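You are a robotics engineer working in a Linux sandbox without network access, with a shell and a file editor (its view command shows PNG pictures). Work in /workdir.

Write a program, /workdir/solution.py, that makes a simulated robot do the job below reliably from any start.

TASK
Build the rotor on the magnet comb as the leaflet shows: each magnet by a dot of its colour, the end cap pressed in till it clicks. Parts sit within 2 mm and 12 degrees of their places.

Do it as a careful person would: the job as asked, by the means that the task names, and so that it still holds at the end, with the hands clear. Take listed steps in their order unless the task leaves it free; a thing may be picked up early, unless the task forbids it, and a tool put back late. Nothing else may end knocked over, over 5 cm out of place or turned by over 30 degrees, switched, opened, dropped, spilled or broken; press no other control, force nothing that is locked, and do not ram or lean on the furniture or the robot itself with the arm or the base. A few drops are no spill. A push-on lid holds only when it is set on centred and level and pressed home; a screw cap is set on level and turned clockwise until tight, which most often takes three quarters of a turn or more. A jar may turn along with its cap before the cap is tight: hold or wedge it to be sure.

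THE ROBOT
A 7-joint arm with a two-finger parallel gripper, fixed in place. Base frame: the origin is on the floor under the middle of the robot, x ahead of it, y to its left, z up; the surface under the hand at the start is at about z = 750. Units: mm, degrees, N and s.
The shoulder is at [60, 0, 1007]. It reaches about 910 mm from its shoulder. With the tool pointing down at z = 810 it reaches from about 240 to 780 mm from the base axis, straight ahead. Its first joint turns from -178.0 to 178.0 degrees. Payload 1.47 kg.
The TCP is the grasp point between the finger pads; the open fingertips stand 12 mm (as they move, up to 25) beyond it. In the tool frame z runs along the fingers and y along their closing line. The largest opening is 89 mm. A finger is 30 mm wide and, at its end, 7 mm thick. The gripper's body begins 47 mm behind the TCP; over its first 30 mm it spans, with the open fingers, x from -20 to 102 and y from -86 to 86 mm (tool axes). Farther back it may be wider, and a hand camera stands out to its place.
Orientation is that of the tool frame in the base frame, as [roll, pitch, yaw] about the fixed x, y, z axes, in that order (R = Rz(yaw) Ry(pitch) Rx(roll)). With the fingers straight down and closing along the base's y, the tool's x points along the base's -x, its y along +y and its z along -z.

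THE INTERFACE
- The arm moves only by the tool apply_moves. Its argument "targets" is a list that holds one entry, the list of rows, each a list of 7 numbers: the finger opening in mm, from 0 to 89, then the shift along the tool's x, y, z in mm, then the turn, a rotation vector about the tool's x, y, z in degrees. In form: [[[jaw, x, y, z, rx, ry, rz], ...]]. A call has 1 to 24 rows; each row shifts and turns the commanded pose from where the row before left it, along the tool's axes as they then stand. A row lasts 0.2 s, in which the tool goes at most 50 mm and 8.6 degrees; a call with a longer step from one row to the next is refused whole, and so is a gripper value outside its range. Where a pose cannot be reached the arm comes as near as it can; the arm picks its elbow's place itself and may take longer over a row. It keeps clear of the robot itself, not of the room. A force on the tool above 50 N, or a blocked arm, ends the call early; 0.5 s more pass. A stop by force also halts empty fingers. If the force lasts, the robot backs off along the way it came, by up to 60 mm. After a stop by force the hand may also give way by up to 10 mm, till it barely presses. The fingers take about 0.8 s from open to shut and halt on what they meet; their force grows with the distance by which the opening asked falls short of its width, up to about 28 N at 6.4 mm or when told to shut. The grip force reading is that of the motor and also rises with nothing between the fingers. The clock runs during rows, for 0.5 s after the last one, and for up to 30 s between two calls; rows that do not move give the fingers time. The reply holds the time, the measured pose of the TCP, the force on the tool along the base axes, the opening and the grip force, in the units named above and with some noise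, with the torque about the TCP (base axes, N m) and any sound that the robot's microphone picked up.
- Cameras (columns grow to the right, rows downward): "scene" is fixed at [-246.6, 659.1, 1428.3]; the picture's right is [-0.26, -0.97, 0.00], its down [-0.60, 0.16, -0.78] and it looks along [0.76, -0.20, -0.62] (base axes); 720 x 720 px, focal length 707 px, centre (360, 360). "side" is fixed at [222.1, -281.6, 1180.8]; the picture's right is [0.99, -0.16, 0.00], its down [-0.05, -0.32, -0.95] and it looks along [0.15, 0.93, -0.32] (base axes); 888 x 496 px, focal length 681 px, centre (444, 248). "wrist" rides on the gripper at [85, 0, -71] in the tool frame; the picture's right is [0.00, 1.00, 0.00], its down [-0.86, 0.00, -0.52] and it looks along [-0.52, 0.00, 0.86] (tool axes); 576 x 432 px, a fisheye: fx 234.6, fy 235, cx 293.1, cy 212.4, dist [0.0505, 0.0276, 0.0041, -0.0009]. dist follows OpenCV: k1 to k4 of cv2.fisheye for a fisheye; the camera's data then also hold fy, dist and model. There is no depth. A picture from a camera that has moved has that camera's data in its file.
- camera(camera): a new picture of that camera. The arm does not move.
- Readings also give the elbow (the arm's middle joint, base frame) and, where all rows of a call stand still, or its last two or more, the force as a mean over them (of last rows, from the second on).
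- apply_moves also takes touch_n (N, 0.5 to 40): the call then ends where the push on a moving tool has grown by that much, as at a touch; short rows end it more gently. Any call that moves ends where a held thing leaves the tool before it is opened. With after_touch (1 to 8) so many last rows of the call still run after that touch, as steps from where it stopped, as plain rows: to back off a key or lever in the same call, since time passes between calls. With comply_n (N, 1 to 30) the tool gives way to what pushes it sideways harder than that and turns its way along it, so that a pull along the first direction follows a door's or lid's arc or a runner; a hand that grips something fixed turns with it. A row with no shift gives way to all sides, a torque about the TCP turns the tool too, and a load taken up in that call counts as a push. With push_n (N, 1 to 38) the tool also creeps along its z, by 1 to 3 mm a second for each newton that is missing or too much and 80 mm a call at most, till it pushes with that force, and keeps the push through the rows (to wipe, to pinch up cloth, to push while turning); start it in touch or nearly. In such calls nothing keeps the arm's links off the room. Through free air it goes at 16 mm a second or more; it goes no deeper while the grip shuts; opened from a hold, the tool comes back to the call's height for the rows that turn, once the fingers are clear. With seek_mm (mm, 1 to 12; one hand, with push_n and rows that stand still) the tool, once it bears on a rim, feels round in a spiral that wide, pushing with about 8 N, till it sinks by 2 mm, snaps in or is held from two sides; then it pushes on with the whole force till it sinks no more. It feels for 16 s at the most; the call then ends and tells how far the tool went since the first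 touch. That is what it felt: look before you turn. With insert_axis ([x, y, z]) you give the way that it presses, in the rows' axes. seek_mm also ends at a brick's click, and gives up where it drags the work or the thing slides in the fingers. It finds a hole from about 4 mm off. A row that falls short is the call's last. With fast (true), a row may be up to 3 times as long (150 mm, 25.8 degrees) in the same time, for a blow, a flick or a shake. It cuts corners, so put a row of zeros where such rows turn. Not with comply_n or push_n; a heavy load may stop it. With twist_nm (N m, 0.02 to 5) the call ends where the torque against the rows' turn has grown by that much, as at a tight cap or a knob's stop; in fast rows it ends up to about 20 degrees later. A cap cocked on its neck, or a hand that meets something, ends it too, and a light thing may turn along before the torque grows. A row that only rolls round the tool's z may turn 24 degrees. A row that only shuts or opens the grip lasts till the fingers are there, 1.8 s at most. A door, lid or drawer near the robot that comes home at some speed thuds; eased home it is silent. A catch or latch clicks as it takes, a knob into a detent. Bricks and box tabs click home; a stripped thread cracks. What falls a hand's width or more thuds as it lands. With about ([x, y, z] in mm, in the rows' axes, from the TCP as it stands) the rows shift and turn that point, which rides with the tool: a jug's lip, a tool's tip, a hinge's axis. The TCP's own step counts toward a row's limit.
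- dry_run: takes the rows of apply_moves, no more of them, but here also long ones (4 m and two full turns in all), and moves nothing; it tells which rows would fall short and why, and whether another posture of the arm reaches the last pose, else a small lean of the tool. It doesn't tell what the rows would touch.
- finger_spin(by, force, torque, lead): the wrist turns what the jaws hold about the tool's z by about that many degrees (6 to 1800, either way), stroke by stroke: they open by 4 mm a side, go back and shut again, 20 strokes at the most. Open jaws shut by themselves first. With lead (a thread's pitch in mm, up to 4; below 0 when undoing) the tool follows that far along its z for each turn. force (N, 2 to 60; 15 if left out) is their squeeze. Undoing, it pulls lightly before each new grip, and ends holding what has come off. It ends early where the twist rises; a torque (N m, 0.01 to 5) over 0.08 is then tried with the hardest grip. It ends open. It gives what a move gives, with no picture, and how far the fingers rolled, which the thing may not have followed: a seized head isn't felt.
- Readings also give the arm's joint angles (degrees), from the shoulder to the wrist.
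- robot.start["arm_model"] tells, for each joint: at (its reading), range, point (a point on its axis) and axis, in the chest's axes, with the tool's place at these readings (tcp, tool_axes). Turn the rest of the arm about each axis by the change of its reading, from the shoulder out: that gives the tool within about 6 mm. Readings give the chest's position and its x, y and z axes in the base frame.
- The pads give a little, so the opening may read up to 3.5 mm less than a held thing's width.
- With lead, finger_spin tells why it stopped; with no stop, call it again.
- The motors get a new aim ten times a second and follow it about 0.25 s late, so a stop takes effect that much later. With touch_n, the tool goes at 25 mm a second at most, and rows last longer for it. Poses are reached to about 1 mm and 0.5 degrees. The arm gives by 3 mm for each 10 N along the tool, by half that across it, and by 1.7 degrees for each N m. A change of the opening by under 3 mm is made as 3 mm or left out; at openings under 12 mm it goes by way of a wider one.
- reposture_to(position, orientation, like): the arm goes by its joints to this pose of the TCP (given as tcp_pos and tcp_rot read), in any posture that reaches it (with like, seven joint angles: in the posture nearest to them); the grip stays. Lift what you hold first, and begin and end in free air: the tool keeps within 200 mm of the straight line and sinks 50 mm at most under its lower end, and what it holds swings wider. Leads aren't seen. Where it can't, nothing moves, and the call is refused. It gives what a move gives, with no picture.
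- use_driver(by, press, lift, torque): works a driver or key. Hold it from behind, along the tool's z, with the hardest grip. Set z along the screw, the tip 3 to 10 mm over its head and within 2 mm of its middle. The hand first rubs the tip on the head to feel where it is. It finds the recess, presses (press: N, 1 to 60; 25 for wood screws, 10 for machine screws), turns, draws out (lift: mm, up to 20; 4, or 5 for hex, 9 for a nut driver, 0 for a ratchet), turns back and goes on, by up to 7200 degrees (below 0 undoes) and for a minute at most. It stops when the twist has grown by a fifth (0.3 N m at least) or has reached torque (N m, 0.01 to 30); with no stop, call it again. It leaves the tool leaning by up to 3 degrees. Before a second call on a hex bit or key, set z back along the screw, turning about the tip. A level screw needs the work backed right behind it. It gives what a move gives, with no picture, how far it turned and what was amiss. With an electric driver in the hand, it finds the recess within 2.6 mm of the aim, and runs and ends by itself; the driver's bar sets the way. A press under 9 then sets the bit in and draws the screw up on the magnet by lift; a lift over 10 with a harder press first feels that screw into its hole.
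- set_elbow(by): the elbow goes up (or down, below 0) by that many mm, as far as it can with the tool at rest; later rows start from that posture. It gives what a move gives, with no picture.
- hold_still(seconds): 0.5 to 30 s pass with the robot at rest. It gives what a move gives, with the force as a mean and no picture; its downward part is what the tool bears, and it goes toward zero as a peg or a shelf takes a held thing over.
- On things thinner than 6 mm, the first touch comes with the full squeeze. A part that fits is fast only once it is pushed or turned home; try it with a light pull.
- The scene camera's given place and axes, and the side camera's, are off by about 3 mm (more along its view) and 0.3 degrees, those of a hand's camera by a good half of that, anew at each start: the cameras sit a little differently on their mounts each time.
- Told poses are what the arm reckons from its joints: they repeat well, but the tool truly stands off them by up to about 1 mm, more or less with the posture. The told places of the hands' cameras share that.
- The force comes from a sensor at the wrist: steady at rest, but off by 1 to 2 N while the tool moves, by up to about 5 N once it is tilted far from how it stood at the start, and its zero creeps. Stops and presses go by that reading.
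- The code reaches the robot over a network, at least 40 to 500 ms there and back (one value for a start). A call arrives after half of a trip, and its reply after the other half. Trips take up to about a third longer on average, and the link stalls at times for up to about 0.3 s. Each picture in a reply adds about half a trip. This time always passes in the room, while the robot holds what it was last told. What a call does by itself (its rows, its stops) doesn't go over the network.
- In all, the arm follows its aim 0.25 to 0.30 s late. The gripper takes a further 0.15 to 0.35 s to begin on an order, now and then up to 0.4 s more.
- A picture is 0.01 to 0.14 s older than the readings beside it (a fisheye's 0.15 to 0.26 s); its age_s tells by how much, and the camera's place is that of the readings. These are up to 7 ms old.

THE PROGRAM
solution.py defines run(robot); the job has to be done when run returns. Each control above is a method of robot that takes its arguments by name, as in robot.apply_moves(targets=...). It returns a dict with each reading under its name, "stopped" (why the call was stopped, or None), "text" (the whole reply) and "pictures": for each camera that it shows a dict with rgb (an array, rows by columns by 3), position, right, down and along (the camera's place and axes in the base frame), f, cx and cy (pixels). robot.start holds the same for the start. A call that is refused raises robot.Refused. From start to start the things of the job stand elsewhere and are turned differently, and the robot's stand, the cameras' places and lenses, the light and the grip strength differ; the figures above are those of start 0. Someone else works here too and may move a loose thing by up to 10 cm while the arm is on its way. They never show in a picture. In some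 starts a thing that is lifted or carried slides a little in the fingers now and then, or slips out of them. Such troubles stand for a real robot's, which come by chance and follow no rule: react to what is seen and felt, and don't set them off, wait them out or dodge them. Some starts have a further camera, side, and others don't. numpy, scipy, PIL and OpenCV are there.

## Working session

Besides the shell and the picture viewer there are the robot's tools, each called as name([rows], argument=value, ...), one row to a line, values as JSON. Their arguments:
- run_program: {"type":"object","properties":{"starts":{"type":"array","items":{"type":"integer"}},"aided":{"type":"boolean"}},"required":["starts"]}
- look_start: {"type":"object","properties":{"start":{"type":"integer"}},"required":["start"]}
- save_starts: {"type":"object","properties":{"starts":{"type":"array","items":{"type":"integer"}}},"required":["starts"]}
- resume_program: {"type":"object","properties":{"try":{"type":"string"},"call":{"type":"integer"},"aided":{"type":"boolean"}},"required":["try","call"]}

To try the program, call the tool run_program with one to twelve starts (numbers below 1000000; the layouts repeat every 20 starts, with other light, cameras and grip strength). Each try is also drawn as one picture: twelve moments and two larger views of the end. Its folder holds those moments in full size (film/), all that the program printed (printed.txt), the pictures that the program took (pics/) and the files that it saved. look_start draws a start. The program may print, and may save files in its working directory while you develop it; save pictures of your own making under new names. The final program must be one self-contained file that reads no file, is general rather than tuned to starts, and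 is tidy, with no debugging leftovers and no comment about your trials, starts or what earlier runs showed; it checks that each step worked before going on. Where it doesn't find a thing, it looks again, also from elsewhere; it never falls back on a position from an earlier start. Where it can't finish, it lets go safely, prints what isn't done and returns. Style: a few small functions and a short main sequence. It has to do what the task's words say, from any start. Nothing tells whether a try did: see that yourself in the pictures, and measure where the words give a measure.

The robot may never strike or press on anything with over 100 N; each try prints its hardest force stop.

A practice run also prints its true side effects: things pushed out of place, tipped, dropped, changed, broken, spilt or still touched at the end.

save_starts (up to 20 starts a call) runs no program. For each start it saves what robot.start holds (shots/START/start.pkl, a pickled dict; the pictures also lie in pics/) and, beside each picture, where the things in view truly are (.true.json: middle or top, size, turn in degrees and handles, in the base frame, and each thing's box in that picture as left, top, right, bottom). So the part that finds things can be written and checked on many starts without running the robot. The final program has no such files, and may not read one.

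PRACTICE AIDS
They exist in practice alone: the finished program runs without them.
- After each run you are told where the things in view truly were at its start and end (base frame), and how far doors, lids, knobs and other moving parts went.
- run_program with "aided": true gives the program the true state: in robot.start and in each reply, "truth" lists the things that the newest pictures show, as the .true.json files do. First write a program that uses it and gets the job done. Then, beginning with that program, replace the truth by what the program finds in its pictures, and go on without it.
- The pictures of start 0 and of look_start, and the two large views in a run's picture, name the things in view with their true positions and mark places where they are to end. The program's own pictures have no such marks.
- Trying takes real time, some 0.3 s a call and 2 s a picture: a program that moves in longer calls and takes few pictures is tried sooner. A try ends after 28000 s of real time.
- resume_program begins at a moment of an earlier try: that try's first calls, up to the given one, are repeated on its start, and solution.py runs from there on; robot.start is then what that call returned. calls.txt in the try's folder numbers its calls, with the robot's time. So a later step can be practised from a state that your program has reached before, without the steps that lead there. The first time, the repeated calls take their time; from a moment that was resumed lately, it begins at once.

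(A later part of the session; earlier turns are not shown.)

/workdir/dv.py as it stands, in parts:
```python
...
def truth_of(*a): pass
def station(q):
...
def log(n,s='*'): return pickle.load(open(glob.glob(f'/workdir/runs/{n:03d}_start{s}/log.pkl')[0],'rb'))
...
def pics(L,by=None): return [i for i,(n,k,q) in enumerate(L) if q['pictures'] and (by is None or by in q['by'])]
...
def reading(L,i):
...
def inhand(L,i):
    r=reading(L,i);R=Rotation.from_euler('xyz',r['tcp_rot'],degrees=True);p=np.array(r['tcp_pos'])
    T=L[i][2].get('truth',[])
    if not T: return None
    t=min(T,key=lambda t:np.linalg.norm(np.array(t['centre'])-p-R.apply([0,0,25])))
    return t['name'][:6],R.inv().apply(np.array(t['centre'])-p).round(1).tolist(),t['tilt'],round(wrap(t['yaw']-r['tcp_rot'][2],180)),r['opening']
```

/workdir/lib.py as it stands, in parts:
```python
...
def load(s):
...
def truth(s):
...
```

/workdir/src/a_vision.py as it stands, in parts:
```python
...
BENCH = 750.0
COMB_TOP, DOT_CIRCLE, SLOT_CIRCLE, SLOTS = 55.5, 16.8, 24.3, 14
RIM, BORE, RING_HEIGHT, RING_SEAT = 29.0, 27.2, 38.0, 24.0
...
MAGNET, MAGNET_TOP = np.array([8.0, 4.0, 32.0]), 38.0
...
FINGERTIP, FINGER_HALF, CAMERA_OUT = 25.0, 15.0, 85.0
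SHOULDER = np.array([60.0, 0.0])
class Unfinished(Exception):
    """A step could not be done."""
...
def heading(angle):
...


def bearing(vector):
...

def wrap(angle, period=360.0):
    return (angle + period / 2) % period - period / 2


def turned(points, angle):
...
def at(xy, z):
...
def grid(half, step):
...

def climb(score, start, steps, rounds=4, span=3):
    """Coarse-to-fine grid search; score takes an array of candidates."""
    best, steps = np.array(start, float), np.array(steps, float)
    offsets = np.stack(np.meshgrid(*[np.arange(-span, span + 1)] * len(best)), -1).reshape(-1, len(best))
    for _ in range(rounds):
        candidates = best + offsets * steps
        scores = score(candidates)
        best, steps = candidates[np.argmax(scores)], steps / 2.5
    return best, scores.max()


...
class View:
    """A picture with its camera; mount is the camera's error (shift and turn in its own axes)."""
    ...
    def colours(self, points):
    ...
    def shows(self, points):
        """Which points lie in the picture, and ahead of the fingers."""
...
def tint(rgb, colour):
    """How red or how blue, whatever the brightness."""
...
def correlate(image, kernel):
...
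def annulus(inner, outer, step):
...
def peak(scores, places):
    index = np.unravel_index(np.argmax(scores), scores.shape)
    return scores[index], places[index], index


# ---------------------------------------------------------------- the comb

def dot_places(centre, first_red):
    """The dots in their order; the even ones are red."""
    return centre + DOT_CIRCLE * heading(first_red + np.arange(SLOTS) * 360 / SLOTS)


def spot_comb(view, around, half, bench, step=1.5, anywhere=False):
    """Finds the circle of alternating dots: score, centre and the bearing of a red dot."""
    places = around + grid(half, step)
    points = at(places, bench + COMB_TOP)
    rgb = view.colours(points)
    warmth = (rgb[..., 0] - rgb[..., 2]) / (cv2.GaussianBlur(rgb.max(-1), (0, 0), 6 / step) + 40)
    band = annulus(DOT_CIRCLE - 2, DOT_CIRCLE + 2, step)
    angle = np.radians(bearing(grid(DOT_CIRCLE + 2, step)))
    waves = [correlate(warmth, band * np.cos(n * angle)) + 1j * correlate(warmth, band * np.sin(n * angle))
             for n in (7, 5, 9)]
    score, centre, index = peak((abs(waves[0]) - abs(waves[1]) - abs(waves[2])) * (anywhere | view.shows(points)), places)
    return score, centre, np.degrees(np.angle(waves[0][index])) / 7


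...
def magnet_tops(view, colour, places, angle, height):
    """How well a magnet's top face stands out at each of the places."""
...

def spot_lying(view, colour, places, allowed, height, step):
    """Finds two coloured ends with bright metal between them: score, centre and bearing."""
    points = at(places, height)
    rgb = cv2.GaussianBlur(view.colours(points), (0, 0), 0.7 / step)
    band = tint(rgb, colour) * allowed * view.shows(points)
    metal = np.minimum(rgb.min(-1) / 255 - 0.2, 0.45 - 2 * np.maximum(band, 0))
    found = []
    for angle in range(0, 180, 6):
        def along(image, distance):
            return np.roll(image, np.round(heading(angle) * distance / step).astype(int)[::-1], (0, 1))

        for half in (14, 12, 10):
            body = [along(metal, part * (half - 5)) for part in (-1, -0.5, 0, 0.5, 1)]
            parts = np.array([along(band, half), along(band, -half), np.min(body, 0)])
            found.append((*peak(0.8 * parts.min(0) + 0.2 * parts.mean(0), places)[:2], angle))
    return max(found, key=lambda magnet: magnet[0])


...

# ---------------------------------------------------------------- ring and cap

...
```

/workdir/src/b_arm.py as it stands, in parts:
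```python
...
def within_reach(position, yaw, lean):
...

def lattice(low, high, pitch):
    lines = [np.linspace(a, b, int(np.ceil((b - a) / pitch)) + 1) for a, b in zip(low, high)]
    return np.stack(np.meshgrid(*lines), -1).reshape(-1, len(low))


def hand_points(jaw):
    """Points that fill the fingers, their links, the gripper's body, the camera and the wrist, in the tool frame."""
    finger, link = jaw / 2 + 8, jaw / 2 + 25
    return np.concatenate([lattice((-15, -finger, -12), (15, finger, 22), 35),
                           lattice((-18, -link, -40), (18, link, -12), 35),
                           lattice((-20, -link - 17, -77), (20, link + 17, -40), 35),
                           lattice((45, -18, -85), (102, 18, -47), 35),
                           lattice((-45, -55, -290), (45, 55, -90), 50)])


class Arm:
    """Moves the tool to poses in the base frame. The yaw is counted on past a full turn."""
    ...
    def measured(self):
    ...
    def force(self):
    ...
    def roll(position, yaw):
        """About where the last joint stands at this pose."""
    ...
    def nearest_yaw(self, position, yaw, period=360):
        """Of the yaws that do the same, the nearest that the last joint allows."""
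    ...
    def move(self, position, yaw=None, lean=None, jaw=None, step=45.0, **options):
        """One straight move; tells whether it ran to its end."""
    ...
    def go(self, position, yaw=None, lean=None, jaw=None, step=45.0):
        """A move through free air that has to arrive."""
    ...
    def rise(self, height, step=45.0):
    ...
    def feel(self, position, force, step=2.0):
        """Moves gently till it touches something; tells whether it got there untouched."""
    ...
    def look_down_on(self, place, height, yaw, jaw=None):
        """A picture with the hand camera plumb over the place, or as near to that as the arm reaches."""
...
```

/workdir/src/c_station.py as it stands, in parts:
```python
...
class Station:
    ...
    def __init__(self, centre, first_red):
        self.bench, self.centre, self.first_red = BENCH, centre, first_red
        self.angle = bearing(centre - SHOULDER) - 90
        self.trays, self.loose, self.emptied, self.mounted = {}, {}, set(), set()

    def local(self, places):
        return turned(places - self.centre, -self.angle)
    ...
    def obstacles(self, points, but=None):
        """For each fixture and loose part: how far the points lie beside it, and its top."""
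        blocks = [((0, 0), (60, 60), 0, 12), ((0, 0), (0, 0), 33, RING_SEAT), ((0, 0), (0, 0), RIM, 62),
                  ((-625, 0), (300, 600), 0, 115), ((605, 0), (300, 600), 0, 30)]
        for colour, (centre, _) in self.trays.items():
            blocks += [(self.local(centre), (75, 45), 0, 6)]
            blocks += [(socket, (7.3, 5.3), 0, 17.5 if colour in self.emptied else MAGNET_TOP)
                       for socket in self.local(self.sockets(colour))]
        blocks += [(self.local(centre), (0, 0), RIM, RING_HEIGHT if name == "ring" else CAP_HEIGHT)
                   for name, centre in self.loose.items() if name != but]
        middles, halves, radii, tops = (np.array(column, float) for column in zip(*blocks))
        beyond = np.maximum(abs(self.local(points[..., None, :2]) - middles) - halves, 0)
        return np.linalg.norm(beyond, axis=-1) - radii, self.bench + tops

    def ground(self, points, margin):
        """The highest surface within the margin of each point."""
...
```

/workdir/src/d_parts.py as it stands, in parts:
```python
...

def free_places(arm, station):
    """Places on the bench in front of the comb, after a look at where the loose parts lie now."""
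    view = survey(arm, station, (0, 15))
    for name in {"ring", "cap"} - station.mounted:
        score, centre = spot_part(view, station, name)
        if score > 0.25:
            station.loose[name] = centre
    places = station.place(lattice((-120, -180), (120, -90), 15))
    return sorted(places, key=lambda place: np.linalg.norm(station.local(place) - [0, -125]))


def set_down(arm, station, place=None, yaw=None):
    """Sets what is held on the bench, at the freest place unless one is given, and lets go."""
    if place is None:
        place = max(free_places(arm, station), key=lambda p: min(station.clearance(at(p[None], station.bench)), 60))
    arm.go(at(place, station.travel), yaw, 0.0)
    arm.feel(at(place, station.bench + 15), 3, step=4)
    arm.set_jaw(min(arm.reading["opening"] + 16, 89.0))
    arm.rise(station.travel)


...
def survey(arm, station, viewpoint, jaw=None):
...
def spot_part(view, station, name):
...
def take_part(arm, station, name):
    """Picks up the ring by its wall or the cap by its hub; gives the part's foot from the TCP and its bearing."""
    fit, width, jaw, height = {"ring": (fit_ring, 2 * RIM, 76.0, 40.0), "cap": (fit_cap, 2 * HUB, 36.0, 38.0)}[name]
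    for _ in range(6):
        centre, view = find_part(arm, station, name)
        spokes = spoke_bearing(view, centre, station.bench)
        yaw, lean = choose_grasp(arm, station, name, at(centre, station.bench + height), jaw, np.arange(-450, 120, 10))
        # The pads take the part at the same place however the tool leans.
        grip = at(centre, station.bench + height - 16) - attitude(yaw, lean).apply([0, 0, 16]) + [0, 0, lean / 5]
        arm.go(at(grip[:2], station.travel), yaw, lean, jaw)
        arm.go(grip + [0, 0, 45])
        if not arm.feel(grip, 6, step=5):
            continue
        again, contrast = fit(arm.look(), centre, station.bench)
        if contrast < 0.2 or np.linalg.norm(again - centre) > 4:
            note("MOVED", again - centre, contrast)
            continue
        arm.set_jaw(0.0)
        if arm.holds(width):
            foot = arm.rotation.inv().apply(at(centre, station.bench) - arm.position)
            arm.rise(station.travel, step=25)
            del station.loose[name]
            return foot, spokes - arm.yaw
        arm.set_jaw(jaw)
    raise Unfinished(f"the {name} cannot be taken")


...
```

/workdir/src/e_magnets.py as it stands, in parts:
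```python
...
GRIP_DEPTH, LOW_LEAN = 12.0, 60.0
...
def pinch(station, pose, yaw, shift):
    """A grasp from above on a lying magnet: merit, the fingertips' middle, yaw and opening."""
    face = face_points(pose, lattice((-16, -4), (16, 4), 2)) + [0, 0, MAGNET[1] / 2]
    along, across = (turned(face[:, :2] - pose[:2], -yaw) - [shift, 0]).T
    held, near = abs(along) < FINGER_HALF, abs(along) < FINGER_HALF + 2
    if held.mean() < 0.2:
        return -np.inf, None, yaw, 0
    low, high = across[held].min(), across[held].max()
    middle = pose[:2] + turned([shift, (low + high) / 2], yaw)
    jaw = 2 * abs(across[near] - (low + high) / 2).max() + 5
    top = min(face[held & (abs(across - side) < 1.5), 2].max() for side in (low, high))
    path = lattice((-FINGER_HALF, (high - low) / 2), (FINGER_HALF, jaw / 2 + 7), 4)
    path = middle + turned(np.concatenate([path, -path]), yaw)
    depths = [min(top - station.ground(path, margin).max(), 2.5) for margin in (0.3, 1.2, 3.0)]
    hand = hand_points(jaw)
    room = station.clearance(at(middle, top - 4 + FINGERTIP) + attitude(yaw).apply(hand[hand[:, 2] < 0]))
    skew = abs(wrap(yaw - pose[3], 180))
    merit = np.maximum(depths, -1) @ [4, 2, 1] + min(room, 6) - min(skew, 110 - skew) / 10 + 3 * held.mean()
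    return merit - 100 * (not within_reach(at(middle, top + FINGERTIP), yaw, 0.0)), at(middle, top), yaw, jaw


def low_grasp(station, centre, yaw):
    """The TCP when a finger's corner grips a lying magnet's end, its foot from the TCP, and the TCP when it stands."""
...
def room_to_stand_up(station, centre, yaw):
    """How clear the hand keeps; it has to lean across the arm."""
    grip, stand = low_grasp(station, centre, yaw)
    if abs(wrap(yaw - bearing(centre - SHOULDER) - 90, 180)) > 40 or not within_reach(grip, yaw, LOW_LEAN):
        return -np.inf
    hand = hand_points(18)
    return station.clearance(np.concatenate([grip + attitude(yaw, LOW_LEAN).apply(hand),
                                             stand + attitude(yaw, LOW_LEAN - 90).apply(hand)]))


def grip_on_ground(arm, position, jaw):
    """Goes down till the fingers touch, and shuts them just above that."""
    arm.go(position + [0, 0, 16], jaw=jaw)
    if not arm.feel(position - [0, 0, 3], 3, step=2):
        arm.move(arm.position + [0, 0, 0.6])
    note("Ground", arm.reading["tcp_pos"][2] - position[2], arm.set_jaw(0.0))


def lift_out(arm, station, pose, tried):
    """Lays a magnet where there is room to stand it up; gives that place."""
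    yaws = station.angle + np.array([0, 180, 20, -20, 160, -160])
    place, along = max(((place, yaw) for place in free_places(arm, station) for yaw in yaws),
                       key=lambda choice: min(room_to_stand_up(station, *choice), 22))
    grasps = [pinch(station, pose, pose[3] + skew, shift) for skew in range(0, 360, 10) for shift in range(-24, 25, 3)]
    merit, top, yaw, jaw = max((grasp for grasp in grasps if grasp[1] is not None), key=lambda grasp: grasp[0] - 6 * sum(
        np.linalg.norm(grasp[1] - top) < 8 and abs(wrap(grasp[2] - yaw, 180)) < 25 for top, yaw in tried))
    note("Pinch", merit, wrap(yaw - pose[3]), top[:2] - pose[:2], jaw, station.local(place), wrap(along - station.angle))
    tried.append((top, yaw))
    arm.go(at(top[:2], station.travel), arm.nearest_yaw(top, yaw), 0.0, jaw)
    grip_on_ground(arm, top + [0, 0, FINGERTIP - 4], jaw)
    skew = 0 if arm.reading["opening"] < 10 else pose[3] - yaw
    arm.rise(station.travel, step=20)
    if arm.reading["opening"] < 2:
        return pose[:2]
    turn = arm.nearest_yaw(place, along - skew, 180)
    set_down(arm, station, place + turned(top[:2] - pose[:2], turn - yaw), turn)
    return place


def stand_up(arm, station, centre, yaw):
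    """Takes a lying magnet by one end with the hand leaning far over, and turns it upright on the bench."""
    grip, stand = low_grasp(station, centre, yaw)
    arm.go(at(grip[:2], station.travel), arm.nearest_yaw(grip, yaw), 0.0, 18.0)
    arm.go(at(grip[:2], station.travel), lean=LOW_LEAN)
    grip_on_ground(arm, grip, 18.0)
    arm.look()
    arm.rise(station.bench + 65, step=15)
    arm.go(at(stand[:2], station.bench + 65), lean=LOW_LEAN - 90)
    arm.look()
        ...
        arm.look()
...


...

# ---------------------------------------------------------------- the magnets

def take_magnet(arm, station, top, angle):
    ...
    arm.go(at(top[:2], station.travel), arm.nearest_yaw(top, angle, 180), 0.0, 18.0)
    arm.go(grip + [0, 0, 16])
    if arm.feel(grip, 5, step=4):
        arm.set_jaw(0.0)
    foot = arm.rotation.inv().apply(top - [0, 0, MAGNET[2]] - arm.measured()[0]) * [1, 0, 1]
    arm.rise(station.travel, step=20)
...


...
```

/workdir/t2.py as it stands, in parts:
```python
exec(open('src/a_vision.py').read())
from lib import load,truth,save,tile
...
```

```bash
cd /workdir; cat src/e_magnets.py | head -60; cat src/b_arm.py | sed -n 25,135p
```

```text
# ---------------------------------------------------------------- a dropped magnet

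GRIP_DEPTH, LOW_LEAN = 12.0, 60.0


def look_around(arm, station, place):
    """Three looks at a place, the first from plumb above it."""
    arm.rise(station.travel)
    return [arm.look_down_on(place + turned(shift, station.angle), station.travel, station.angle - 90, 60.0)
            for shift in ((0, 0), (-55, 50), (55, 50))]


def search_area(station, view, around, half, step):
    """Places round one, and which of them lie on the free bench and are not hidden by the comb's top."""
    places = around + grid(half, step)
    local = station.local(places)
    sight = places + (view.position[:2] - places) * 50 / (view.position[2] - station.bench - 8)
    allowed = (abs(local[..., 0]) < 300) & (abs(local[..., 1] + 80) < 155)
    return places, allowed & (np.linalg.norm(sight - station.centre, axis=-1) > RIM)


def examine(arm, station, colour, around, half):
    """Looks for a magnet round a place. Gives a lying one's pose, a standing one's top and bearing, or None."""
    views = look_around(arm, station, around)
    lying = [spot_lying(view, colour, *search_area(station, view, around, half, 1.0), station.bench + 8, 1.0) for view in views]
    note("lying", [(round(s, 2), station.local(c).round().tolist(), a) for s, c, a in lying])
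    score, centre, angle = lying[0] if lying[0][0] > 0.17 else max(lying, key=lambda magnet: magnet[0])
    if score > 0.17:
        if np.linalg.norm(centre - around) > 20:
            return examine(arm, station, colour, centre, 40) if half > 40 else None
        pose, shown = fit_lying(views, colour, centre, angle, station.bench)
        note("Lying", pose, shown, truth_of(colour, pose))
        if shown > 0.1:
            return pose
    places, allowed = search_area(station, views[0], around, half, 1.0)
    score, top = spot_standing(views, colour, places, allowed, station.bench, 1.0)
    note("standing", score, top)
    if score > 0.1:
        if np.linalg.norm(top[:2] - around) > 20:
            return examine(arm, station, colour, top[:2], 40) if half > 40 else None
        top, angle, shown = fit_standing(views, colour, top)
        note("Standing", top, angle, shown, truth_of(colour, top))
        if shown > 0.12:
            return np.array([*top, angle, 90.0])


def find_stray(arm, station, colour, last_seen):
    places = station.place(lattice((-160, -160), (160, 20), 160))
    for around in [last_seen, *sorted(places, key=lambda place: np.linalg.norm(place - last_seen))]:
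        pose = examine(arm, station, colour, around, 160)
        if pose is not None:
            return pose
    raise Unfinished(f"a {colour} magnet is not found")


def pinch(station, pose, yaw, shift):
    """A grasp from above on a lying magnet: merit, the fingertips' middle, yaw and opening."""
    face = face_points(pose, lattice((-16, -4), (16, 4), 2)) + [0, 0, MAGNET[1] / 2]
                           lattice((-20, -link - 17, -77), (20, link + 17, -40), 35),
                           lattice((45, -18, -85), (102, 18, -47), 35),
                           lattice((-45, -55, -290), (45, 55, -90), 50)])


class Arm:
    """Moves the tool to poses in the base frame. The yaw is counted on past a full turn."""

    def __init__(self, robot):
        self.robot, self.mount = robot, np.zeros(6)
        self.reading = robot.start
        self.position, self.rotation = self.measured()
        self.yaw, self.lean = bearing(-self.rotation.as_matrix()[:, 0]), 0.0
        self.yaw += 360 * round((self.roll(self.position, self.yaw) - self.reading["joint angles"][6]) / 360)
        self.jaw, self.clicked = min(self.reading["opening"], 89.0), False

    def measured(self):
        return np.array(self.reading["tcp_pos"]), Rotation.from_euler("xyz", self.reading["tcp_rot"], degrees=True)

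    def force(self):
        return np.array(self.reading.get("mean force", self.reading["wrist_force"]))

    @staticmethod
    def roll(position, yaw):
        """About where the last joint stands at this pose."""
        return bearing(position[:2] - SHOULDER) - yaw - 180

    def nearest_yaw(self, position, yaw, period=360):
        """Of the yaws that do the same, the nearest that the last joint allows."""
        yaws = wrap(yaw, period) + period * np.arange(-720 // period, 720 // period)
        return min(yaws, key=lambda y: abs(y - self.yaw) + 100 * max(abs(self.roll(position, y)) - 150, 0))

    def rows(self, position, yaw, lean, step):
        count = int(max(np.linalg.norm(position - self.position) / step,
                        np.hypot(yaw - self.yaw, lean - self.lean) / 7.5)) + 1
        shift, rotation, rows = (position - self.position) / count, self.rotation, []
        for part in np.arange(1, count + 1) / count:
            following = attitude(self.yaw + part * (yaw - self.yaw), self.lean + part * (lean - self.lean))
            turn = (rotation.inv() * following).as_rotvec(degrees=True)
            rows.append([self.jaw, *rotation.inv().apply(shift), *turn])
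            rotation = following
        return rows

    def send(self, rows, **options):
        for first in range(0, len(rows), 24):
            targets = [[[float(value) for value in row] for row in rows[first:first + 24]]]
            self.reading = self.robot.apply_moves(targets=targets, **options)
            self.clicked |= any(sound in str(self.reading.get("heard")) for sound in ("snap", "click"))
            if self.reading["stopped"]:
                return False
        return True

    def move(self, position, yaw=None, lean=None, jaw=None, step=45.0, **options):
        """One straight move; tells whether it ran to its end."""
        yaw, lean = self.yaw if yaw is None else yaw, self.lean if lean is None else lean
        self.jaw = self.jaw if jaw is None else jaw
        done = self.send(self.rows(position, yaw, lean, step) + [[self.jaw, 0, 0, 0, 0, 0, 0]], **options)
        reached, rotation = self.measured()
        # Half of a small miss is taken to last, the rest to be scatter.
        trust = 0.5 if done and np.linalg.norm(reached - position) < 2 else 1.0
        self.position = position + trust * (reached - position)
        miss = (attitude(yaw, lean).inv() * rotation).as_rotvec()
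        self.rotation = attitude(yaw, lean) * Rotation.from_rotvec(trust * miss)
        if np.linalg.norm(miss) > 0.01:
            facing = bearing(rotation.as_matrix()[:, 1]) - 90
            yaw += wrap(facing - yaw)
            lean = wrap((attitude(yaw).inv() * rotation).as_rotvec(degrees=True)[1])
        self.yaw, self.lean = yaw, lean
        return done

    def go(self, position, yaw=None, lean=None, jaw=None, step=45.0):
        """A move through free air that has to arrive."""
        yaw, lean = self.yaw if yaw is None else yaw, self.lean if lean is None else lean
        for _ in range(3):
            if self.move(position, yaw, lean, jaw, step) and np.linalg.norm(self.position - position) < 2:
                return
            if "force" in str(self.reading["stopped"]) or np.linalg.norm(self.force()) > 8:
                break
        raise Unfinished(f"the hand does not get to {np.round(position)}")

    def rise(self, height, step=45.0):
        if self.position[2] < height - 2:
            self.go(at(self.position[:2], height), step=step)

    def feel(self, position, force, step=2.0):
        """Moves gently till it touches something; tells whether it got there untouched."""
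        return self.move(position, step=step, touch_n=force)

    def set_jaw(self, opening):
        self.jaw = opening
        self.send([[opening, 0, 0, 0, 0, 0, 0]] * 2)
        return self.reading["opening"]

    def holds(self, width):
        return abs(self.reading["opening"] - width) < min(width / 2, 3.0)

    def look(self, camera="wrist"):
        picture = self.robot.camera(camera=camera)["pictures"][camera]
        return View(picture, self.mount) if camera == "wrist" else View(picture)

    def look_down_on(self, place, height, yaw, jaw=None):
        """A picture with the hand camera plumb over the place, or as near to that as the arm reaches."""
        position = at(place + CAMERA_OUT * heading(yaw), height)
        while not within_reach(position, yaw, 0.0):
            position[:2] -= 10 * heading(bearing(position[:2] - SHOULDER))
        self.go(position, self.nearest_yaw(position, yaw), 0.0, jaw)
        return self.look()
```

```bash
cd /workdir; cp -r src old/src2; python3 - <<'E'
s=open('src/a_vision.py').read()
s=s.replace('''    return scores[index], places[index], index
''','''    return scores[index], places[index], index


def peaks(scores, places, least, spacing):
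    """The indices of the best few places that lie apart."""
    found = []
    while len(found) < 4 and scores.max() > least:
        _, place, index = peak(scores, places)
        scores = scores * (np.linalg.norm(places - place, axis=-1) > spacing)
        found.append(index)
    return found
''')
s=s.replace('''    """Finds the circle of alternating dots: score, centre and the bearing of a red dot."""''','''    """Finds the circle of alternating dots on white: score, centre and the bearing of a red dot."""''')
s=s.replace('''    warmth = (rgb[..., 0] - rgb[..., 2]) / (cv2.GaussianBlur(rgb.max(-1), (0, 0), 6 / step) + 40)
''','''    light = cv2.GaussianBlur(rgb.max(-1), (0, 0), 6 / step) + 40
    warmth = (rgb[..., 0] - rgb[..., 2]) / light
    white = np.clip(correlate(rgb.min(-1) / light, annulus(0, DOT_CIRCLE - 6, step)) / 0.3 - 1.3, 0, 1)
''')
s=s.replace('''    score, centre, index = peak((abs(waves[0]) - abs(waves[1]) - abs(waves[2])) * (anywhere | view.shows(points)), places)
''','''    scores = (abs(waves[0]) - abs(waves[1]) - abs(waves[2])) * white
    score, centre, index = peak(scores * (anywhere | view.shows(points)), places)
''')
a=s.index('def spot_lying');b=s.index('# ---------------------------------------------------------------- ring and cap')
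s=s[:a]+'''def spot_lying(views, colour, places, allowed, bench):
    """Rough poses where two coloured ends have bright metal between them; places lie 1 mm apart."""
    def along(image, shift):
        return np.roll(image, np.round(shift).astype(int)[::-1], (0, 1))

    points, angles = at(places, bench + 8), np.arange(0, 180, 6)
    scores = np.zeros((len(angles), *places.shape[:2]), np.float32)
    for view, free, weight in zip(views, allowed, (1.0, 0.8, 0.8)):
        rgb = cv2.GaussianBlur(view.colours(points), (0, 0), 0.7)
        band = tint(rgb, colour) * free * view.shows(points)
        metal = np.minimum(rgb.min(-1) / 255 - 0.2, 0.45 - 2 * np.maximum(band, 0))
        for layer, way in zip(scores, heading(angles)):
            for half in (14, 12, 10):
                body = np.min([along(metal, way * part * (half - 5)) for part in (-1, -0.5, 0, 0.5, 1)], 0)
                parts = np.array([along(band, way * half), along(band, -way * half), body])
                np.maximum(layer, weight * (0.8 * parts.min(0) + 0.2 * parts.mean(0)), out=layer)
    return [np.array([*places[index], bench + 11, angles[scores.argmax(0)[index]], 0])
            for index in peaks(scores.max(0), places, 0.15, 12)]


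def face_points(poses, patch):
    """Points of a magnet's middle plane; a pose is its middle, its bearing and its slope."""
    axes = Rotation.from_euler("ZY", poses[..., 3:], degrees=True).as_matrix()
    return poses[..., None, :3] + patch @ np.swapaxes(axes[..., :2], -1, -2)


def fit_lying(views, colour, pose):
    """Fits a lying magnet to several views: its pose and how well it shows."""
    patch = lattice((-19.5, -7.5), (19.5, 7.5), 1.5)
    ridge = np.cos(patch[:, 1] * np.pi / 8.25)
    ends = np.exp(-((abs(patch[:, 0]) - 14) / 2.5) ** 2) * (1 + ridge)
    ends = ends / ends.sum() - 1 / len(patch)
    body = (ridge - ridge.mean()) * (abs(patch[:, 0]) < 11)

    def score(poses):
        seen = np.array([view.colours(face_points(poses, patch)) for view in views])
        return (tint(seen, colour) @ ends + seen.min(-1) / 255 @ body / abs(body).sum()).mean(0)

    return climb(score, pose, [1.2, 1.2, 5, 4, 16], rounds=4, span=2)


def spot_standing(views, colour, places, allowed, bench):
    """Coloured tops that all views put at the same place above the ground; places lie 1 mm apart."""
    def blobs(view, height):
        points = at(places, height)
        image = (tint(view.colours(points), colour) * view.shows(points)).astype(np.float32)
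        return cv2.GaussianBlur(image, (0, 0), 1.2) - cv2.GaussianBlur(image, (0, 0), 6)

    heights = bench + np.arange(26.0, 53, 3)
    scores = np.array([np.min([blobs(view, height) for view in views], 0) * allowed for height in heights])
    return [at(places[index], heights[scores.argmax(0)[index]]) for index in peaks(scores.max(0), places, 0.12, 10)]


def fit_standing(views, colour, top):
    """Fits a standing magnet's top band to several views: its pose and how well it shows."""
    def score(poses):
        return np.array([np.mean([magnet_tops(view, colour, pose[:2], pose[3], pose[2]) for view in views])
                         for pose in poses])

    angle = max(range(0, 180, 15), key=lambda angle: score(np.array([[*top, angle]]))[0])
    (x, y, band, angle), shown = climb(score, [*top, angle], [0.7, 0.7, 1.5, 6], rounds=3, span=2)
    return np.array([x, y, band + 3 - MAGNET[2] / 2, angle + 90, 90]), shown


'''+s[b:]
s=s.replace('''def climb(''','''def lattice(low, high, pitch):
    lines = [np.linspace(a, b, int(np.ceil((b - a) / pitch)) + 1) for a, b in zip(low, high)]
    return np.stack(np.meshgrid(*lines), -1).reshape(-1, len(low))


def climb(''')
open('src/a_vision.py','w').write(s)

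s=open('src/b_arm.py').read()
a=s.index('def lattice');b=s.index('def hand_points');s=s[:a]+s[b:]
a=s.index('    def go(');b=s.index('    def rise(')
s=s[:a]+'''    def go(self, position, yaw=None, lean=None, jaw=None, step=45.0):
        """A move through free air that has to arrive."""
        yaw, lean = self.yaw if yaw is None else yaw, self.lean if lean is None else lean
        for attempt in range(4):
            done = self.move(position, yaw, lean, jaw, step)
            if done and np.linalg.norm(self.position - position) < 2 and np.hypot(self.yaw - yaw, self.lean - lean) < 2:
                return
            if "force" in str(self.reading["stopped"]) or np.linalg.norm(self.force()) > 10:
                break
            if attempt == 1:
                self.straighten()
                self.move(at(position[:2], self.position[2]), yaw, lean)
        raise Unfinished(f"the hand does not get to {np.round(position)}")

    def straighten(self):
        """Rises, and brings the elbow back over the line from the shoulder to the hand."""
        self.move(at(self.position[:2], max(self.position[2], BENCH + 200)))
        self.move(self.position, lean=0.0)
        like = [bearing(self.position[:2] - SHOULDER), 0, 0, 130, 0, 50, self.roll(self.position, self.yaw)]
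        try:
            self.reading = self.robot.reposture_to(position=self.reading["tcp_pos"], orientation=self.reading["tcp_rot"],
                                                   like=[float(angle) for angle in like])
        except self.robot.Refused:
            return
        note("straight", np.round(like), self.reading["joint angles"])
        self.position, self.rotation = self.measured()

'''+s[b:]
s=s.replace('''    def set_jaw(self''','''    def descend(self, position):
        """Goes down to a place, the last part gently; tells whether it got there untouched."""
        self.go(position + [0, 0, 45])
        return self.feel(position, 5, step=5)

    def lift(self, height):
        """Lifts what is gripped, gently at first; lets go if it does not come."""
        if not self.feel(self.position + [0, 0, 8], 8) and "force" in self.reading["stopped"]:
            note("STUCK", self.reading["opening"], self.force())
            self.set_jaw(min(self.reading["opening"] + 4, 89.0))
            self.rise(self.position[2] + 30, step=5)
            self.set_jaw(0.0)
        self.rise(height, step=20)

    def set_jaw(self''')
open('src/b_arm.py','w').write(s)

s=open('src/c_station.py').read()
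s=s.replace('''        self.trays, self.loose, self.emptied, self.mounted = {}, {}, set(), set()
''','''        self.trays, self.loose, self.emptied, self.mounted = {}, {}, set(), set()
        self.strays, self.last_pick = [], centre
''')
s=s.replace('''        middles, halves, radii, tops =''','''        blocks += [(self.local(point[:2]), (0, 0), 5, point[2] + 4 - self.bench)
                   for pose in self.strays for point in face_points(pose, lattice((-12, 0), (12, 0), 6))]
        middles, halves, radii, tops =''')
open('src/c_station.py','w').write(s)

s=open('src/d_parts.py').read()
s=s.replace('''        arm.go(grip + [0, 0, 45])
        if not arm.feel(grip, 6, step=5):
''','''        if not arm.descend(grip):
''')
s=s.replace('''            arm.rise(station.travel, step=25)
''','''            arm.lift(station.travel)
''')
open('src/d_parts.py','w').write(s)

s=open('src/e_magnets.py').read()
a=s.index('def look_around');b=s.index('def pinch')
s=s[:a]+'''def open_to_view(station, view, places):
    """Which places lie on the free bench and are not hidden by the comb's top."""
    local = station.local(places)
    sight = places + (view.position[:2] - places) * 50 / (view.position[2] - station.bench - 8)
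    return (abs(local[..., 0]) < 300) & (abs(local[..., 1] + 80) < 155) & (distance(sight, station.centre) > RIM)


def strays_round(arm, station, colour, around):
    """Takes three looks, the first from plumb above a place; gives the poses of loose magnets, the nearest first."""
    arm.rise(station.travel)
    views = [arm.look_down_on(around + turned(shift, station.angle), station.travel + 20, station.angle - 90, 60.0)
             for shift in ((0, 0), (-60, 50), (60, 50))]
    return strays_in(views, station, colour, around)


def strays_in(views, station, colour, around):
    places = around + grid(150, 1.0)
    allowed = [open_to_view(station, view, places) for view in views]
    fits = [fit_lying(views, colour, pose) for pose in spot_lying(views, colour, places, allowed, station.bench)]
    ends = [end for pose, shown in fits if shown > 0.2 for end in face_points(pose, np.array([[-14, 0], [14, 0]]))]
    tops = spot_standing(views, colour, places, allowed[0] & (distance(places, station.centre) > RIM + 3), station.bench)
    fits += [fit_standing(views, colour, top) for top in tops if all(distance(top, end) > 6 for end in ends)]
    for pose, shown in fits:
        note("stray", pose, shown, truth_of(colour, pose))
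    return sorted((pose for pose, shown in fits if shown > 0.2), key=lambda pose: distance(pose, around))


def find_stray(arm, station, colour):
    """Searches outward from the last pick till a look from right above confirms a magnet; gives its pose."""
    places = sorted(station.place(lattice((-160, -160), (160, 20), 160)), key=lambda p: distance(p, station.last_pick))
    for around in [station.last_pick, *places]:
        seen = strays_round(arm, station, colour, around)
        for guess in seen:
            close = seen if distance(guess, around) < 20 else strays_round(arm, station, colour, guess[:2])
            if close and distance(close[0], guess) < 20:
                station.strays, station.last_pick = close[1:], close[0][:2]
                return close[0]
    raise Unfinished(f"a {colour} magnet is not found")


'''+s[b:]
s=s.replace('''    arm.go(position + [0, 0, 16], jaw=jaw)
    if not arm.feel(position - [0, 0, 3], 3, step=2):
        arm.move(arm.position + [0, 0, 0.6])
    note("Ground", arm.reading["tcp_pos"][2] - position[2], arm.set_jaw(0.0))
''','''    if arm.descend(position + [0, 0, 8]):
        if not arm.feel(position - [0, 0, 4], 3):
            arm.move(arm.position + [0, 0, 0.6])
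        arm.set_jaw(0.0)
    note("Ground", arm.reading["tcp_pos"][2] - position[2], arm.reading["opening"])
''')
s=s.replace("def grip_on_ground(arm, position, jaw):","def grip_on_ground(arm, position):")
s=s.replace("grip_on_ground(arm, top + [0, 0, FINGERTIP - 4], jaw)","grip_on_ground(arm, top + [0, 0, FINGERTIP - 4])")
s=s.replace("grip_on_ground(arm, grip, 18.0)","grip_on_ground(arm, grip)")
s=s.replace('''    if abs(wrap(yaw - bearing(centre - SHOULDER) - 90, 180)) > 40 or not within_reach(grip, yaw, LOW_LEAN):''','''    if not 55 < abs(wrap(Arm.roll(centre, yaw))) < 100 or not within_reach(grip, yaw, LOW_LEAN):''')
a=s.index('def lift_out');b=s.index('# ---------------------------------------------------------------- the magnets')
s=s[:a]+'''def choose_pinch(station, pose, tried):
    """The best grasp from above, and rather not one that has failed."""
    def merit(grasp):
        alike = [distance(grasp[1], top) < 8 and abs(wrap(grasp[2] - yaw, 180)) < 25 for top, yaw in tried]
        return grasp[0] - 6 * sum(alike)

    grasps = [pinch(station, pose, pose[3] + skew, shift) for skew in range(0, 360, 10) for shift in range(-24, 25, 3)]
    note("merit", max(merit(grasp) for grasp in grasps if grasp))
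    return max(filter(None, grasps), key=merit)[1:]


def lift_out(arm, station, pose, tried):
    """Lays a magnet where there is room to stand it up."""
    choices = [(place, bearing(place - SHOULDER) - 180 + turn) for place in free_places(station) for turn in (80, -80, 65, -65)]
    place, along = max(choices, key=lambda choice: min(room_to_stand_up(station, *choice), 22))
    top, yaw, jaw = choose_pinch(station, pose, tried)
    note("Pinch", wrap(yaw - pose[3]), top[:2] - pose[:2], jaw, station.local(place), wrap(along - station.angle))
    arm.go(at(top[:2], station.travel), arm.nearest_yaw(top, yaw), 0.0, jaw)
    grip_on_ground(arm, top + [0, 0, FINGERTIP - 4])
    arm.lift(station.travel)
    if not arm.holds_something():
        tried.append((top, yaw))
        return
    turn = arm.nearest_yaw(place, along - (pose[3] - yaw) * (arm.reading["opening"] > 10), 180)
    set_down(arm, station, place + turned(top[:2] - pose[:2], turn - yaw), turn)


def stand_up(arm, station, centre, yaw):
    """Takes a lying magnet by one end with the hand leaning far over, and turns it upright on the bench."""
    grip, stand = low_grasp(station, centre, yaw)
    arm.go(at(grip[:2], BENCH + 200), arm.nearest_yaw(grip, yaw), 0.0, 18.0)
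    arm.straighten()
    arm.go(at(grip[:2], station.travel), lean=LOW_LEAN)
    grip_on_ground(arm, grip)
    arm.lift(station.bench + 65)
    if arm.holds_something():
        arm.go(at(stand[:2], station.bench + 65), lean=LOW_LEAN - 90)
        arm.feel(stand - [0, 0, 6], 1.5, step=1.5)
        note("Stood", arm.position[2] - stand[2], arm.force(), arm.reading["joint angles"])
        arm.set_jaw(30.0)
    arm.rise(station.travel, step=20)
    arm.go(arm.position, lean=0.0)


def recover_magnet(arm, station, colour):
    """Finds a magnet that is neither in its tray nor in the comb and gets it upright; gives its top and bearing."""
    station.emptied.add(colour)
    note_loose_parts(arm, station)
    tried = []
    for _ in range(12):
        pose = find_stray(arm, station, colour)
        if pose[4] == 90:
            return pose[:3] + [0, 0, MAGNET[2] / 2], pose[3] + 90
        yaw = max((pose[3], pose[3] + 180), key=lambda yaw: room_to_stand_up(station, pose[:2], yaw))
        note("room", room_to_stand_up(station, pose[:2], yaw))
        on_bench = station.ground(face_points(pose, lattice((-16, 0), (16, 0), 8)), 5).max() == station.bench
        if on_bench and pose[2] < station.bench + 8 and room_to_stand_up(station, pose[:2], yaw) > 8:
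            stand_up(arm, station, pose[:2], yaw)
        else:
            lift_out(arm, station, pose, tried)
    raise Unfinished(f"a dropped {colour} magnet cannot be stood up")


'''+s[b:]
s=s.replace("        return -np.inf, None, yaw, 0\n","        return None\n")
s=s.replace('''    arm.go(grip + [0, 0, 16])
    if arm.feel(grip, 5, step=4):
        arm.set_jaw(0.0)
''','''    station.last_pick = top[:2]
    if arm.descend(grip):
        arm.set_jaw(0.0)
''')
s=s.replace('''    arm.rise(station.travel, step=20)
    return foot if''','''    arm.lift(station.travel)
    return foot if''')
open('src/e_magnets.py','w').write(s)

s=open('src/a_vision.py').read()
s=s.replace('''def wrap(''','''def distance(one, other):
    """As seen from above."""
    return np.linalg.norm(one[..., :2] - other[..., :2], axis=-1)


def wrap(''',1)
open('src/a_vision.py','w').write(s)
s=open('src/b_arm.py').read()
s=s.replace('''    def look(self''','''    def holds_something(self):
        return self.jaw == 0 and self.reading["opening"] > 2

    def look(self''')
open('src/b_arm.py','w').write(s)
s=open('src/d_parts.py').read()
a=s.index('def free_places');b=s.index('def set_down')
s=s[:a]+'''def note_loose_parts(arm, station):
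    view = survey(arm, station, (0, 15))
    for name in {"ring", "cap"} - station.mounted:
        score, centre = spot_part(view, station, name)
        if score > 0.25:
            station.loose[name] = centre


def free_places(station):
    """Places on the bench in front of the comb, those between the trays first."""
    return station.place(sorted(lattice((-120, -180), (120, -90), 15), key=lambda local: np.hypot(*local + [0, 125])))


'''+s[b:]
s=s.replace('''        place = max(free_places(arm, station), key=''','''        note_loose_parts(arm, station)
        place = max(free_places(station), key=''')
s=s.replace('''    arm.feel(at(place, station.bench + 15), 3, step=4)
''','''    arm.feel(at(place, station.bench + 15), 3, step=4)
    station.last_pick = place
''')
open('src/d_parts.py','w').write(s)
E
cat > t4.py <<'E'
from dv import *
from lib import load,truth
import time
for s in range(20):
    st=load(s);T=truth(s);m=np.mean([t['centre'] for t in T if 'magnet' in t['name']],0)[:2]
    out=[]
    for k,p in st['pictures'].items():
        sc,c,a=spot_comb(View(p),np.array([300.,0]),750,750);out.append(f"{k} {sc:.2f} {'ok' if abs(np.linalg.norm(c-m)-94)<15 else 'BAD'}")
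    print(s,out)
for r,s in [(8,x) for x in (7,8,9,10,11,12)]+[(10,x) for x in (15,16,17,18)]:
    L=log(r,s);out=[]
    for k in pics(L)[:9]:
        v=view(L,k,False);c=L[-1][2]['station']['centre'];out.append(round(float(spot_comb(v,c,30,750,1.0,True)[0]),2))
    print(s,out)
E
python3 t4.py; cat > t5.py <<'E'
from dv import *
import dv,time
def note(*a): print('   ',*[np.round(x,2) if not isinstance(x,str) else x for x in a])
dv.note=note
for r,s in ((9,14),(10,15),(10,16),(10,17)):
    L=log(r,s);K=pics(L,'look_around')
    for j in list(range(0,len(K),3))[:6]:
        q=L[K[j]][2];st=station(q);st.strays=[];V=[view(L,k) for k in K[j:j+3]]
        T={tuple(t['centre']):t for k in K[j:j+3] for t in L[k][2]['truth'] if 'red' in t['name'] and t['centre'][2]<785}
        dv.truth_of=lambda col,p:(lambda t:f"err {np.round(p[:3]-t['centre'],1)} yaw {round(wrap(p[3]-t['yaw']-90,180))} tilt {t['tilt']}")(min(T.values(),key=lambda t:distance(np.array(t['centre']),p)))
        around=V[0].position[:2];print(s,K[j],'true near',[round(distance(np.array(c),around)) for c in T]);t0=time.time()
        strays_in(V,st,'red',around)
print(time.time()-t0)
E
python3 t5.py
```

```text
0 ['scene 0.12 ok', 'wrist 0.13 ok', 'side 0.11 ok']
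1 ['scene 0.17 ok', 'wrist 0.01 BAD', 'side 0.04 ok']
2 ['scene 0.18 ok', 'wrist 0.04 ok', 'side 0.03 BAD']
3 ['scene 0.20 ok', 'wrist 0.03 BAD', 'side 0.04 BAD']
4 ['scene 0.12 ok', 'wrist 0.13 ok', 'side 0.03 BAD']
5 ['scene 0.18 ok', 'wrist 0.02 BAD', 'side 0.04 ok']
6 ['scene 0.11 ok', 'wrist 0.10 ok', 'side 0.06 ok']
7 ['scene 0.16 ok', 'wrist 0.08 ok', 'side 0.07 ok']
8 ['scene 0.14 ok', 'wrist 0.02 BAD', 'side 0.10 ok']
9 ['scene 0.14 ok', 'wrist 0.05 ok', 'side 0.13 ok']
10 ['scene 0.12 ok', 'wrist 0.04 ok', 'side 0.07 BAD']
11 ['scene 0.19 ok', 'wrist 0.02 BAD', 'side 0.04 BAD']
12 ['scene 0.16 ok', 'wrist 0.01 BAD', 'side 0.07 ok']
13 ['scene 0.21 ok', 'wrist 0.06 ok', 'side 0.03 ok']
14 ['scene 0.20 ok', 'wrist 0.04 ok', 'side 0.04 BAD']
15 ['scene 0.13 ok', 'wrist 0.14 ok', 'side 0.03 BAD']
16 ['scene 0.11 ok', 'wrist 0.09 ok', 'side 0.03 BAD']
17 ['scene 0.14 ok', 'wrist 0.10 ok', 'side 0.02 BAD']
18 ['scene 0.10 ok', 'wrist 0.09 ok', 'side 0.03 BAD']
19 ['scene 0.17 ok', 'wrist 0.01 BAD', 'side 0.04 BAD']
7 [0.22, 0.26, 0.32, 0.28, 0.31, 0.29, 0.25, 0.28, 0.31]
8 [0.21, 0.26, 0.31, 0.26, 0.3, 0.27, 0.23, 0.26, 0.27]
9 [0.17, 0.25, 0.32, 0.26, 0.27, 0.24, 0.21, 0.24, 0.28]
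10 [0.19, 0.24, 0.3, 0.24, 0.26, 0.24, 0.21, 0.24, 0.26]
11 [0.23, 0.27, 0.34, 0.28, 0.29, 0.25, 0.23, 0.27, 0.29]
12 [0.2, 0.26, 0.3, 0.25, 0.29, 0.25, 0.21, 0.24, 0.26]
15 [0.24, 0.28, 0.34, 0.28, 0.31, 0.27, 0.23, 0.29, 0.31]
16 [0.21, 0.26, 0.3, 0.26, 0.27, 0.26, 0.23, 0.25, 0.29]
17 [0.2, 0.25, 0.31, 0.24, 0.29, 0.27, 0.23, 0.25, 0.27]
18 [0.03]
14 137 true near [11, 37]
    stray [405.18 492.46 757.78 144.96   1.54] 0.63 err [ 0.2 -1.5 -0.2] yaw 0 tilt 90
    stray [386.93 455.39 758.58 102.78  -2.56] 0.55 err [-0.1 -1.6  0.6] yaw 0 tilt 90
    stray [366.4  442.5  768.58 224.04  90.  ] 0.22 err [-20.6 -14.5  10.6] yaw -59 tilt 90
    stray [374.27 433.57 766.24 227.4   90.  ] 0.21 err [-12.7 -23.4   8.2] yaw -56 tilt 90
    stray [353.48 455.57 768.58 226.44  90.  ] 0.22 err [-33.5  -1.4  10.6] yaw -57 tilt 90
    stray [348.64 458.2  764.74 221.64  90.  ] 0.17 err [-38.4   1.2   6.7] yaw -61 tilt 90
14 143 true near [40, 3]
    stray [405.54 492.39 757.78 144.38   0.  ] 0.59 err [ 0.5 -1.6 -0.2] yaw -1 tilt 90
    stray [387.25 455.56 758.9  103.1   -1.02] 0.5 err [ 0.3 -1.4  0.9] yaw 0 tilt 90
    stray [369.66 432.34 762.1  126.13 -16.  ] 0.28 err [-17.3 -24.7   4.1] yaw 23 tilt 90
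    stray [368.45 447.77 768.1  223.56  90.  ] 0.2 err [-18.6  -9.2  10.1] yaw -59 tilt 90
    stray [377.77 434.77 763.84 230.04  90.  ] 0.17 err [ -9.2 -22.2   5.8] yaw -53 tilt 90
    stray [351.44 460.4  762.94 220.44  90.  ] 0.18 err [-35.6   3.4   4.9] yaw -63 tilt 90
    stray [364.74 452.4  769.24 225.96  90.  ] 0.19 err [-22.3  -4.6  11.2] yaw -57 tilt 90
14 161 true near [187, 1]
    stray [458.59 281.15 752.1  115.74  -1.54] 0.54 err [-0.4 -1.9  0.1] yaw 0 tilt 90
    stray [375.04 417.22 764.86 224.04  90.  ] 0.22 err [-12.  -39.8   6.9] yaw -59 tilt 90
    stray [382.24 410.19 765.46 227.4   90.  ] 0.23 err [ -4.8 -46.8   7.5] yaw -56 tilt 90
    stray [362.83 429.41 765.46 225.96  90.  ] 0.22 err [-24.2 -27.6   7.5] yaw -57 tilt 90
    stray [596.85 212.97 769.18 222.6   90.  ] 0.16 err [137.9 -70.   17.2] yaw -73 tilt 90
14 182 true near [188, 3]
    stray [458.12 282.26 765.46 116.4   90.  ] 0.41 err [-0.9 -0.7 -0.5] yaw 0 tilt 0
    stray [382.58 409.57 766.12 227.4   90.  ] 0.23 err [ -4.4 -47.4   8.1] yaw -56 tilt 90
    stray [375.03 416.9  764.8  224.04  90.  ] 0.23 err [-12.  -40.1   6.8] yaw -59 tilt 90
    stray [363.86 428.27 766.   225.    90.  ] 0.21 err [-23.1 -28.7   8. ] yaw -58 tilt 90
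14 205 true near [12]
    stray [386.71 455.44 758.42 103.22  -2.56] 0.54 err [-0.3 -1.6  0.4] yaw 0 tilt 90
    stray [366.15 441.59 766.84 225.    90.  ] 0.23 err [-20.9 -15.4   8.8] yaw -58 tilt 90
    stray [374.79 431.47 764.08 227.4   90.  ] 0.2 err [-12.2 -25.5   6.1] yaw -56 tilt 90
    stray [354.01 453.47 766.3  225.    90.  ] 0.22 err [-33.   -3.5   8.3] yaw -58 tilt 90
    stray [349.54 457.1  764.5  222.96  90.  ] 0.22 err [-37.5   0.1   6.5] yaw -60 tilt 90
14 223 true near [3]
    stray [459.44 281.79 752.1   46.    -5.38] 0.54 err [-0.6 -1.2  0.1] yaw 1 tilt 90
    stray [375.49 416.39 765.34 225.    90.  ] 0.23 err [-84.5 133.4  13.3] yaw 0 tilt 90
    stray [382.06 409.87 766.   227.4   90.  ] 0.23 err [-77.9 126.9  14. ] yaw 2 tilt 90
    stray [365.48 426.46 767.5  223.56  90.  ] 0.22 err [-94.5 143.5  15.5] yaw -1 tilt 90
    stray [361.04 431.91 764.44 168.72  90.  ] 0.12 err [-99.  148.9  12.4] yaw -56 tilt 90
15 139 true near [35, 9, 58, 84]
    stray [249.79 391.54 759.42 128.53  17.54] 0.49 err [-0.2  0.5  1.4] yaw 1 tilt 90
    stray [269.34 373.67 760.78 147.6  -11.14] 0.49 err [ 0.3 -0.3 -0.2] yaw 1 tilt 99
    stray [325.16 383.18 766.1  225.    90.  ] 0.42 err [0.2 0.2 0.1] yaw 0 tilt 0
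    stray [300.01 400.75 766.7  224.04  90.  ] 0.39 err [ 0.  -0.2  0.7] yaw -2 tilt 0
    stray [225.47 372.47 767.36 223.56  90.  ] 0.23 err [-24.5 -18.5   9.4] yaw -84 tilt 90
    stray [232.22 364.94 765.98 226.44  90.  ] 0.24 err [-17.8 -26.1   8. ] yaw -82 tilt 90
15 154 true near [27, 2, 49, 74]
    stray [250.55 390.84 759.42 128.05   2.82] 0.52 err [ 0.6 -0.2  1.4] yaw 1 tilt 90
    stray [266.4  368.03 760.62 119.49  -8.06] 0.52 err [0.4 0.  0.6] yaw -1 tilt 98
    stray [325.05 382.84 766.1  225.96  90.  ] 0.43 err [ 0.  -0.2  0.1] yaw 1 tilt 0
    stray [300.11 400.56 766.46 226.44  90.  ] 0.39 err [ 0.1 -0.4  0.5] yaw 0 tilt 0
    stray [227.   371.42 767.36 222.6   90.  ] 0.24 err [-23.  -19.6   9.4] yaw -84 tilt 90
    stray [233.26 365.14 767.3  226.44  90.  ] 0.24 err [-16.7 -25.9   9.3] yaw -81 tilt 90
15 168 true near [28, 2, 49, 73]
    stray [250.42 390.77 759.9  127.6    4.86] 0.51 err [ 0.4 -0.2  1.9] yaw 1 tilt 90
    stray [266.27 366.85 761.1  120.13  -7.94] 0.51 err [ 0.3 -0.1  1.1] yaw -1 tilt 98
    stray [324.7  383.04 766.94 227.4   90.  ] 0.42 err [-0.3  0.   0.9] yaw 2 tilt 0
    stray [299.79 400.53 767.36 224.04  90.  ] 0.39 err [-0.2 -0.5  1.4] yaw -2 tilt 0
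    stray [227.27 371.67 768.86 222.6   90.  ] 0.23 err [-22.7 -19.3  10.9] yaw -84 tilt 90
    stray [233.58 364.96 767.84 229.32  90.  ] 0.23 err [-16.4 -26.    9.8] yaw -78 tilt 90
16 146 true near [26, 61, 59, 27]
    stray [397.03 131.   765.    43.49 -21.38] 0.52 err [ 0. -1.  1.] yaw 3 tilt 112
    stray [452.15 132.4  755.48  30.4   16.  ] 0.45 err [ 0.1 -0.6 -0.5] yaw 1 tilt 102
    stray [367.29 175.75 760.88 102.48  27.26] 0.24 err [-29.7  43.7  -3.1] yaw 62 tilt 112
    stray [396.91  97.44 772.46 189.    90.  ] 0.34 err [ 0.9 -0.6  0.5] yaw -5 tilt 0
    stray [373.05 154.72 767.66 180.    90.  ] 0.22 err [-23.9  22.7   3.7] yaw -40 tilt 112
    stray [372.75 142.9  766.64 182.4   90.  ] 0.21 err [-24.3  10.9   2.6] yaw -38 tilt 112
16 152 true near [8, 30, 55, 4]
    stray [396.87 130.94 764.6   43.87 -21.38] 0.54 err [-0.1 -1.1  0.6] yaw 4 tilt 112
    stray [451.96 132.46 755.48  30.78  14.98] 0.43 err [-0.  -0.5 -0.5] yaw 2 tilt 102
    stray [397.16 111.15 757.8   37.34 -13.44] 0.16 err [  1.2  13.1 -14.2] yaw 23 tilt 0
    stray [384.88 150.65 762.8  161.22  -5.38] 0.19 err [-12.1  18.7  -1.2] yaw -59 tilt 112
    stray [396.81  97.24 772.94 192.6   90.  ] 0.35 err [ 0.8 -0.8  0.9] yaw -1 tilt 0
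    stray [372.79 148.92 768.44 178.08  90.  ] 0.21 err [-24.2  16.9   4.4] yaw -42 tilt 112
    stray [372.37 139.   766.76 183.6   90.  ] 0.21 err [-24.6   7.    2.8] yaw -36 tilt 112
16 170 true near [179, 144, 205, 2]
    stray [324.83 -24.79 751.6   70.13  -2.05] 0.51 err [-0.2  0.2 -0.4] yaw 0 tilt 90
    stray [361.77 118.66 768.2  182.4   90.  ] 0.22 err [-34.2  20.7  -3.8] yaw -12 tilt 0
    stray [ 373.47 -174.    764.    179.04   90.  ] 0.15 err [  48.5 -149.    12. ] yaw -71 tilt 90
16 191 true near []Traceback (most recent call last):
  File "/workdir/t5.py", line 12, in <module>
    strays_in(V,st,'red',around)
    ~~~~~~~~~^^^^^^^^^^^^^^^^^^^
  File "<string>", line 892, in strays_in
  File "/workdir/t5.py", line 10, in <lambda>
    dv.truth_of=lambda col,p:(lambda t:f"err {np.round(p[:3]-t['centre'],1)} yaw {round(wrap(p[3]-t['yaw']-90,180))} tilt {t['tilt']}")(min(T.values(),key=lambda t:distance(np.array(t['centre']),p)))
                                                                                                                                        ~~~^^^^^^^^^^^^^^^^^^^^^^^^^^^^^^^^^^^^^^^^^^^^^^^^^^^^^^^^^^^
ValueError: min() iterable argument is empty
```

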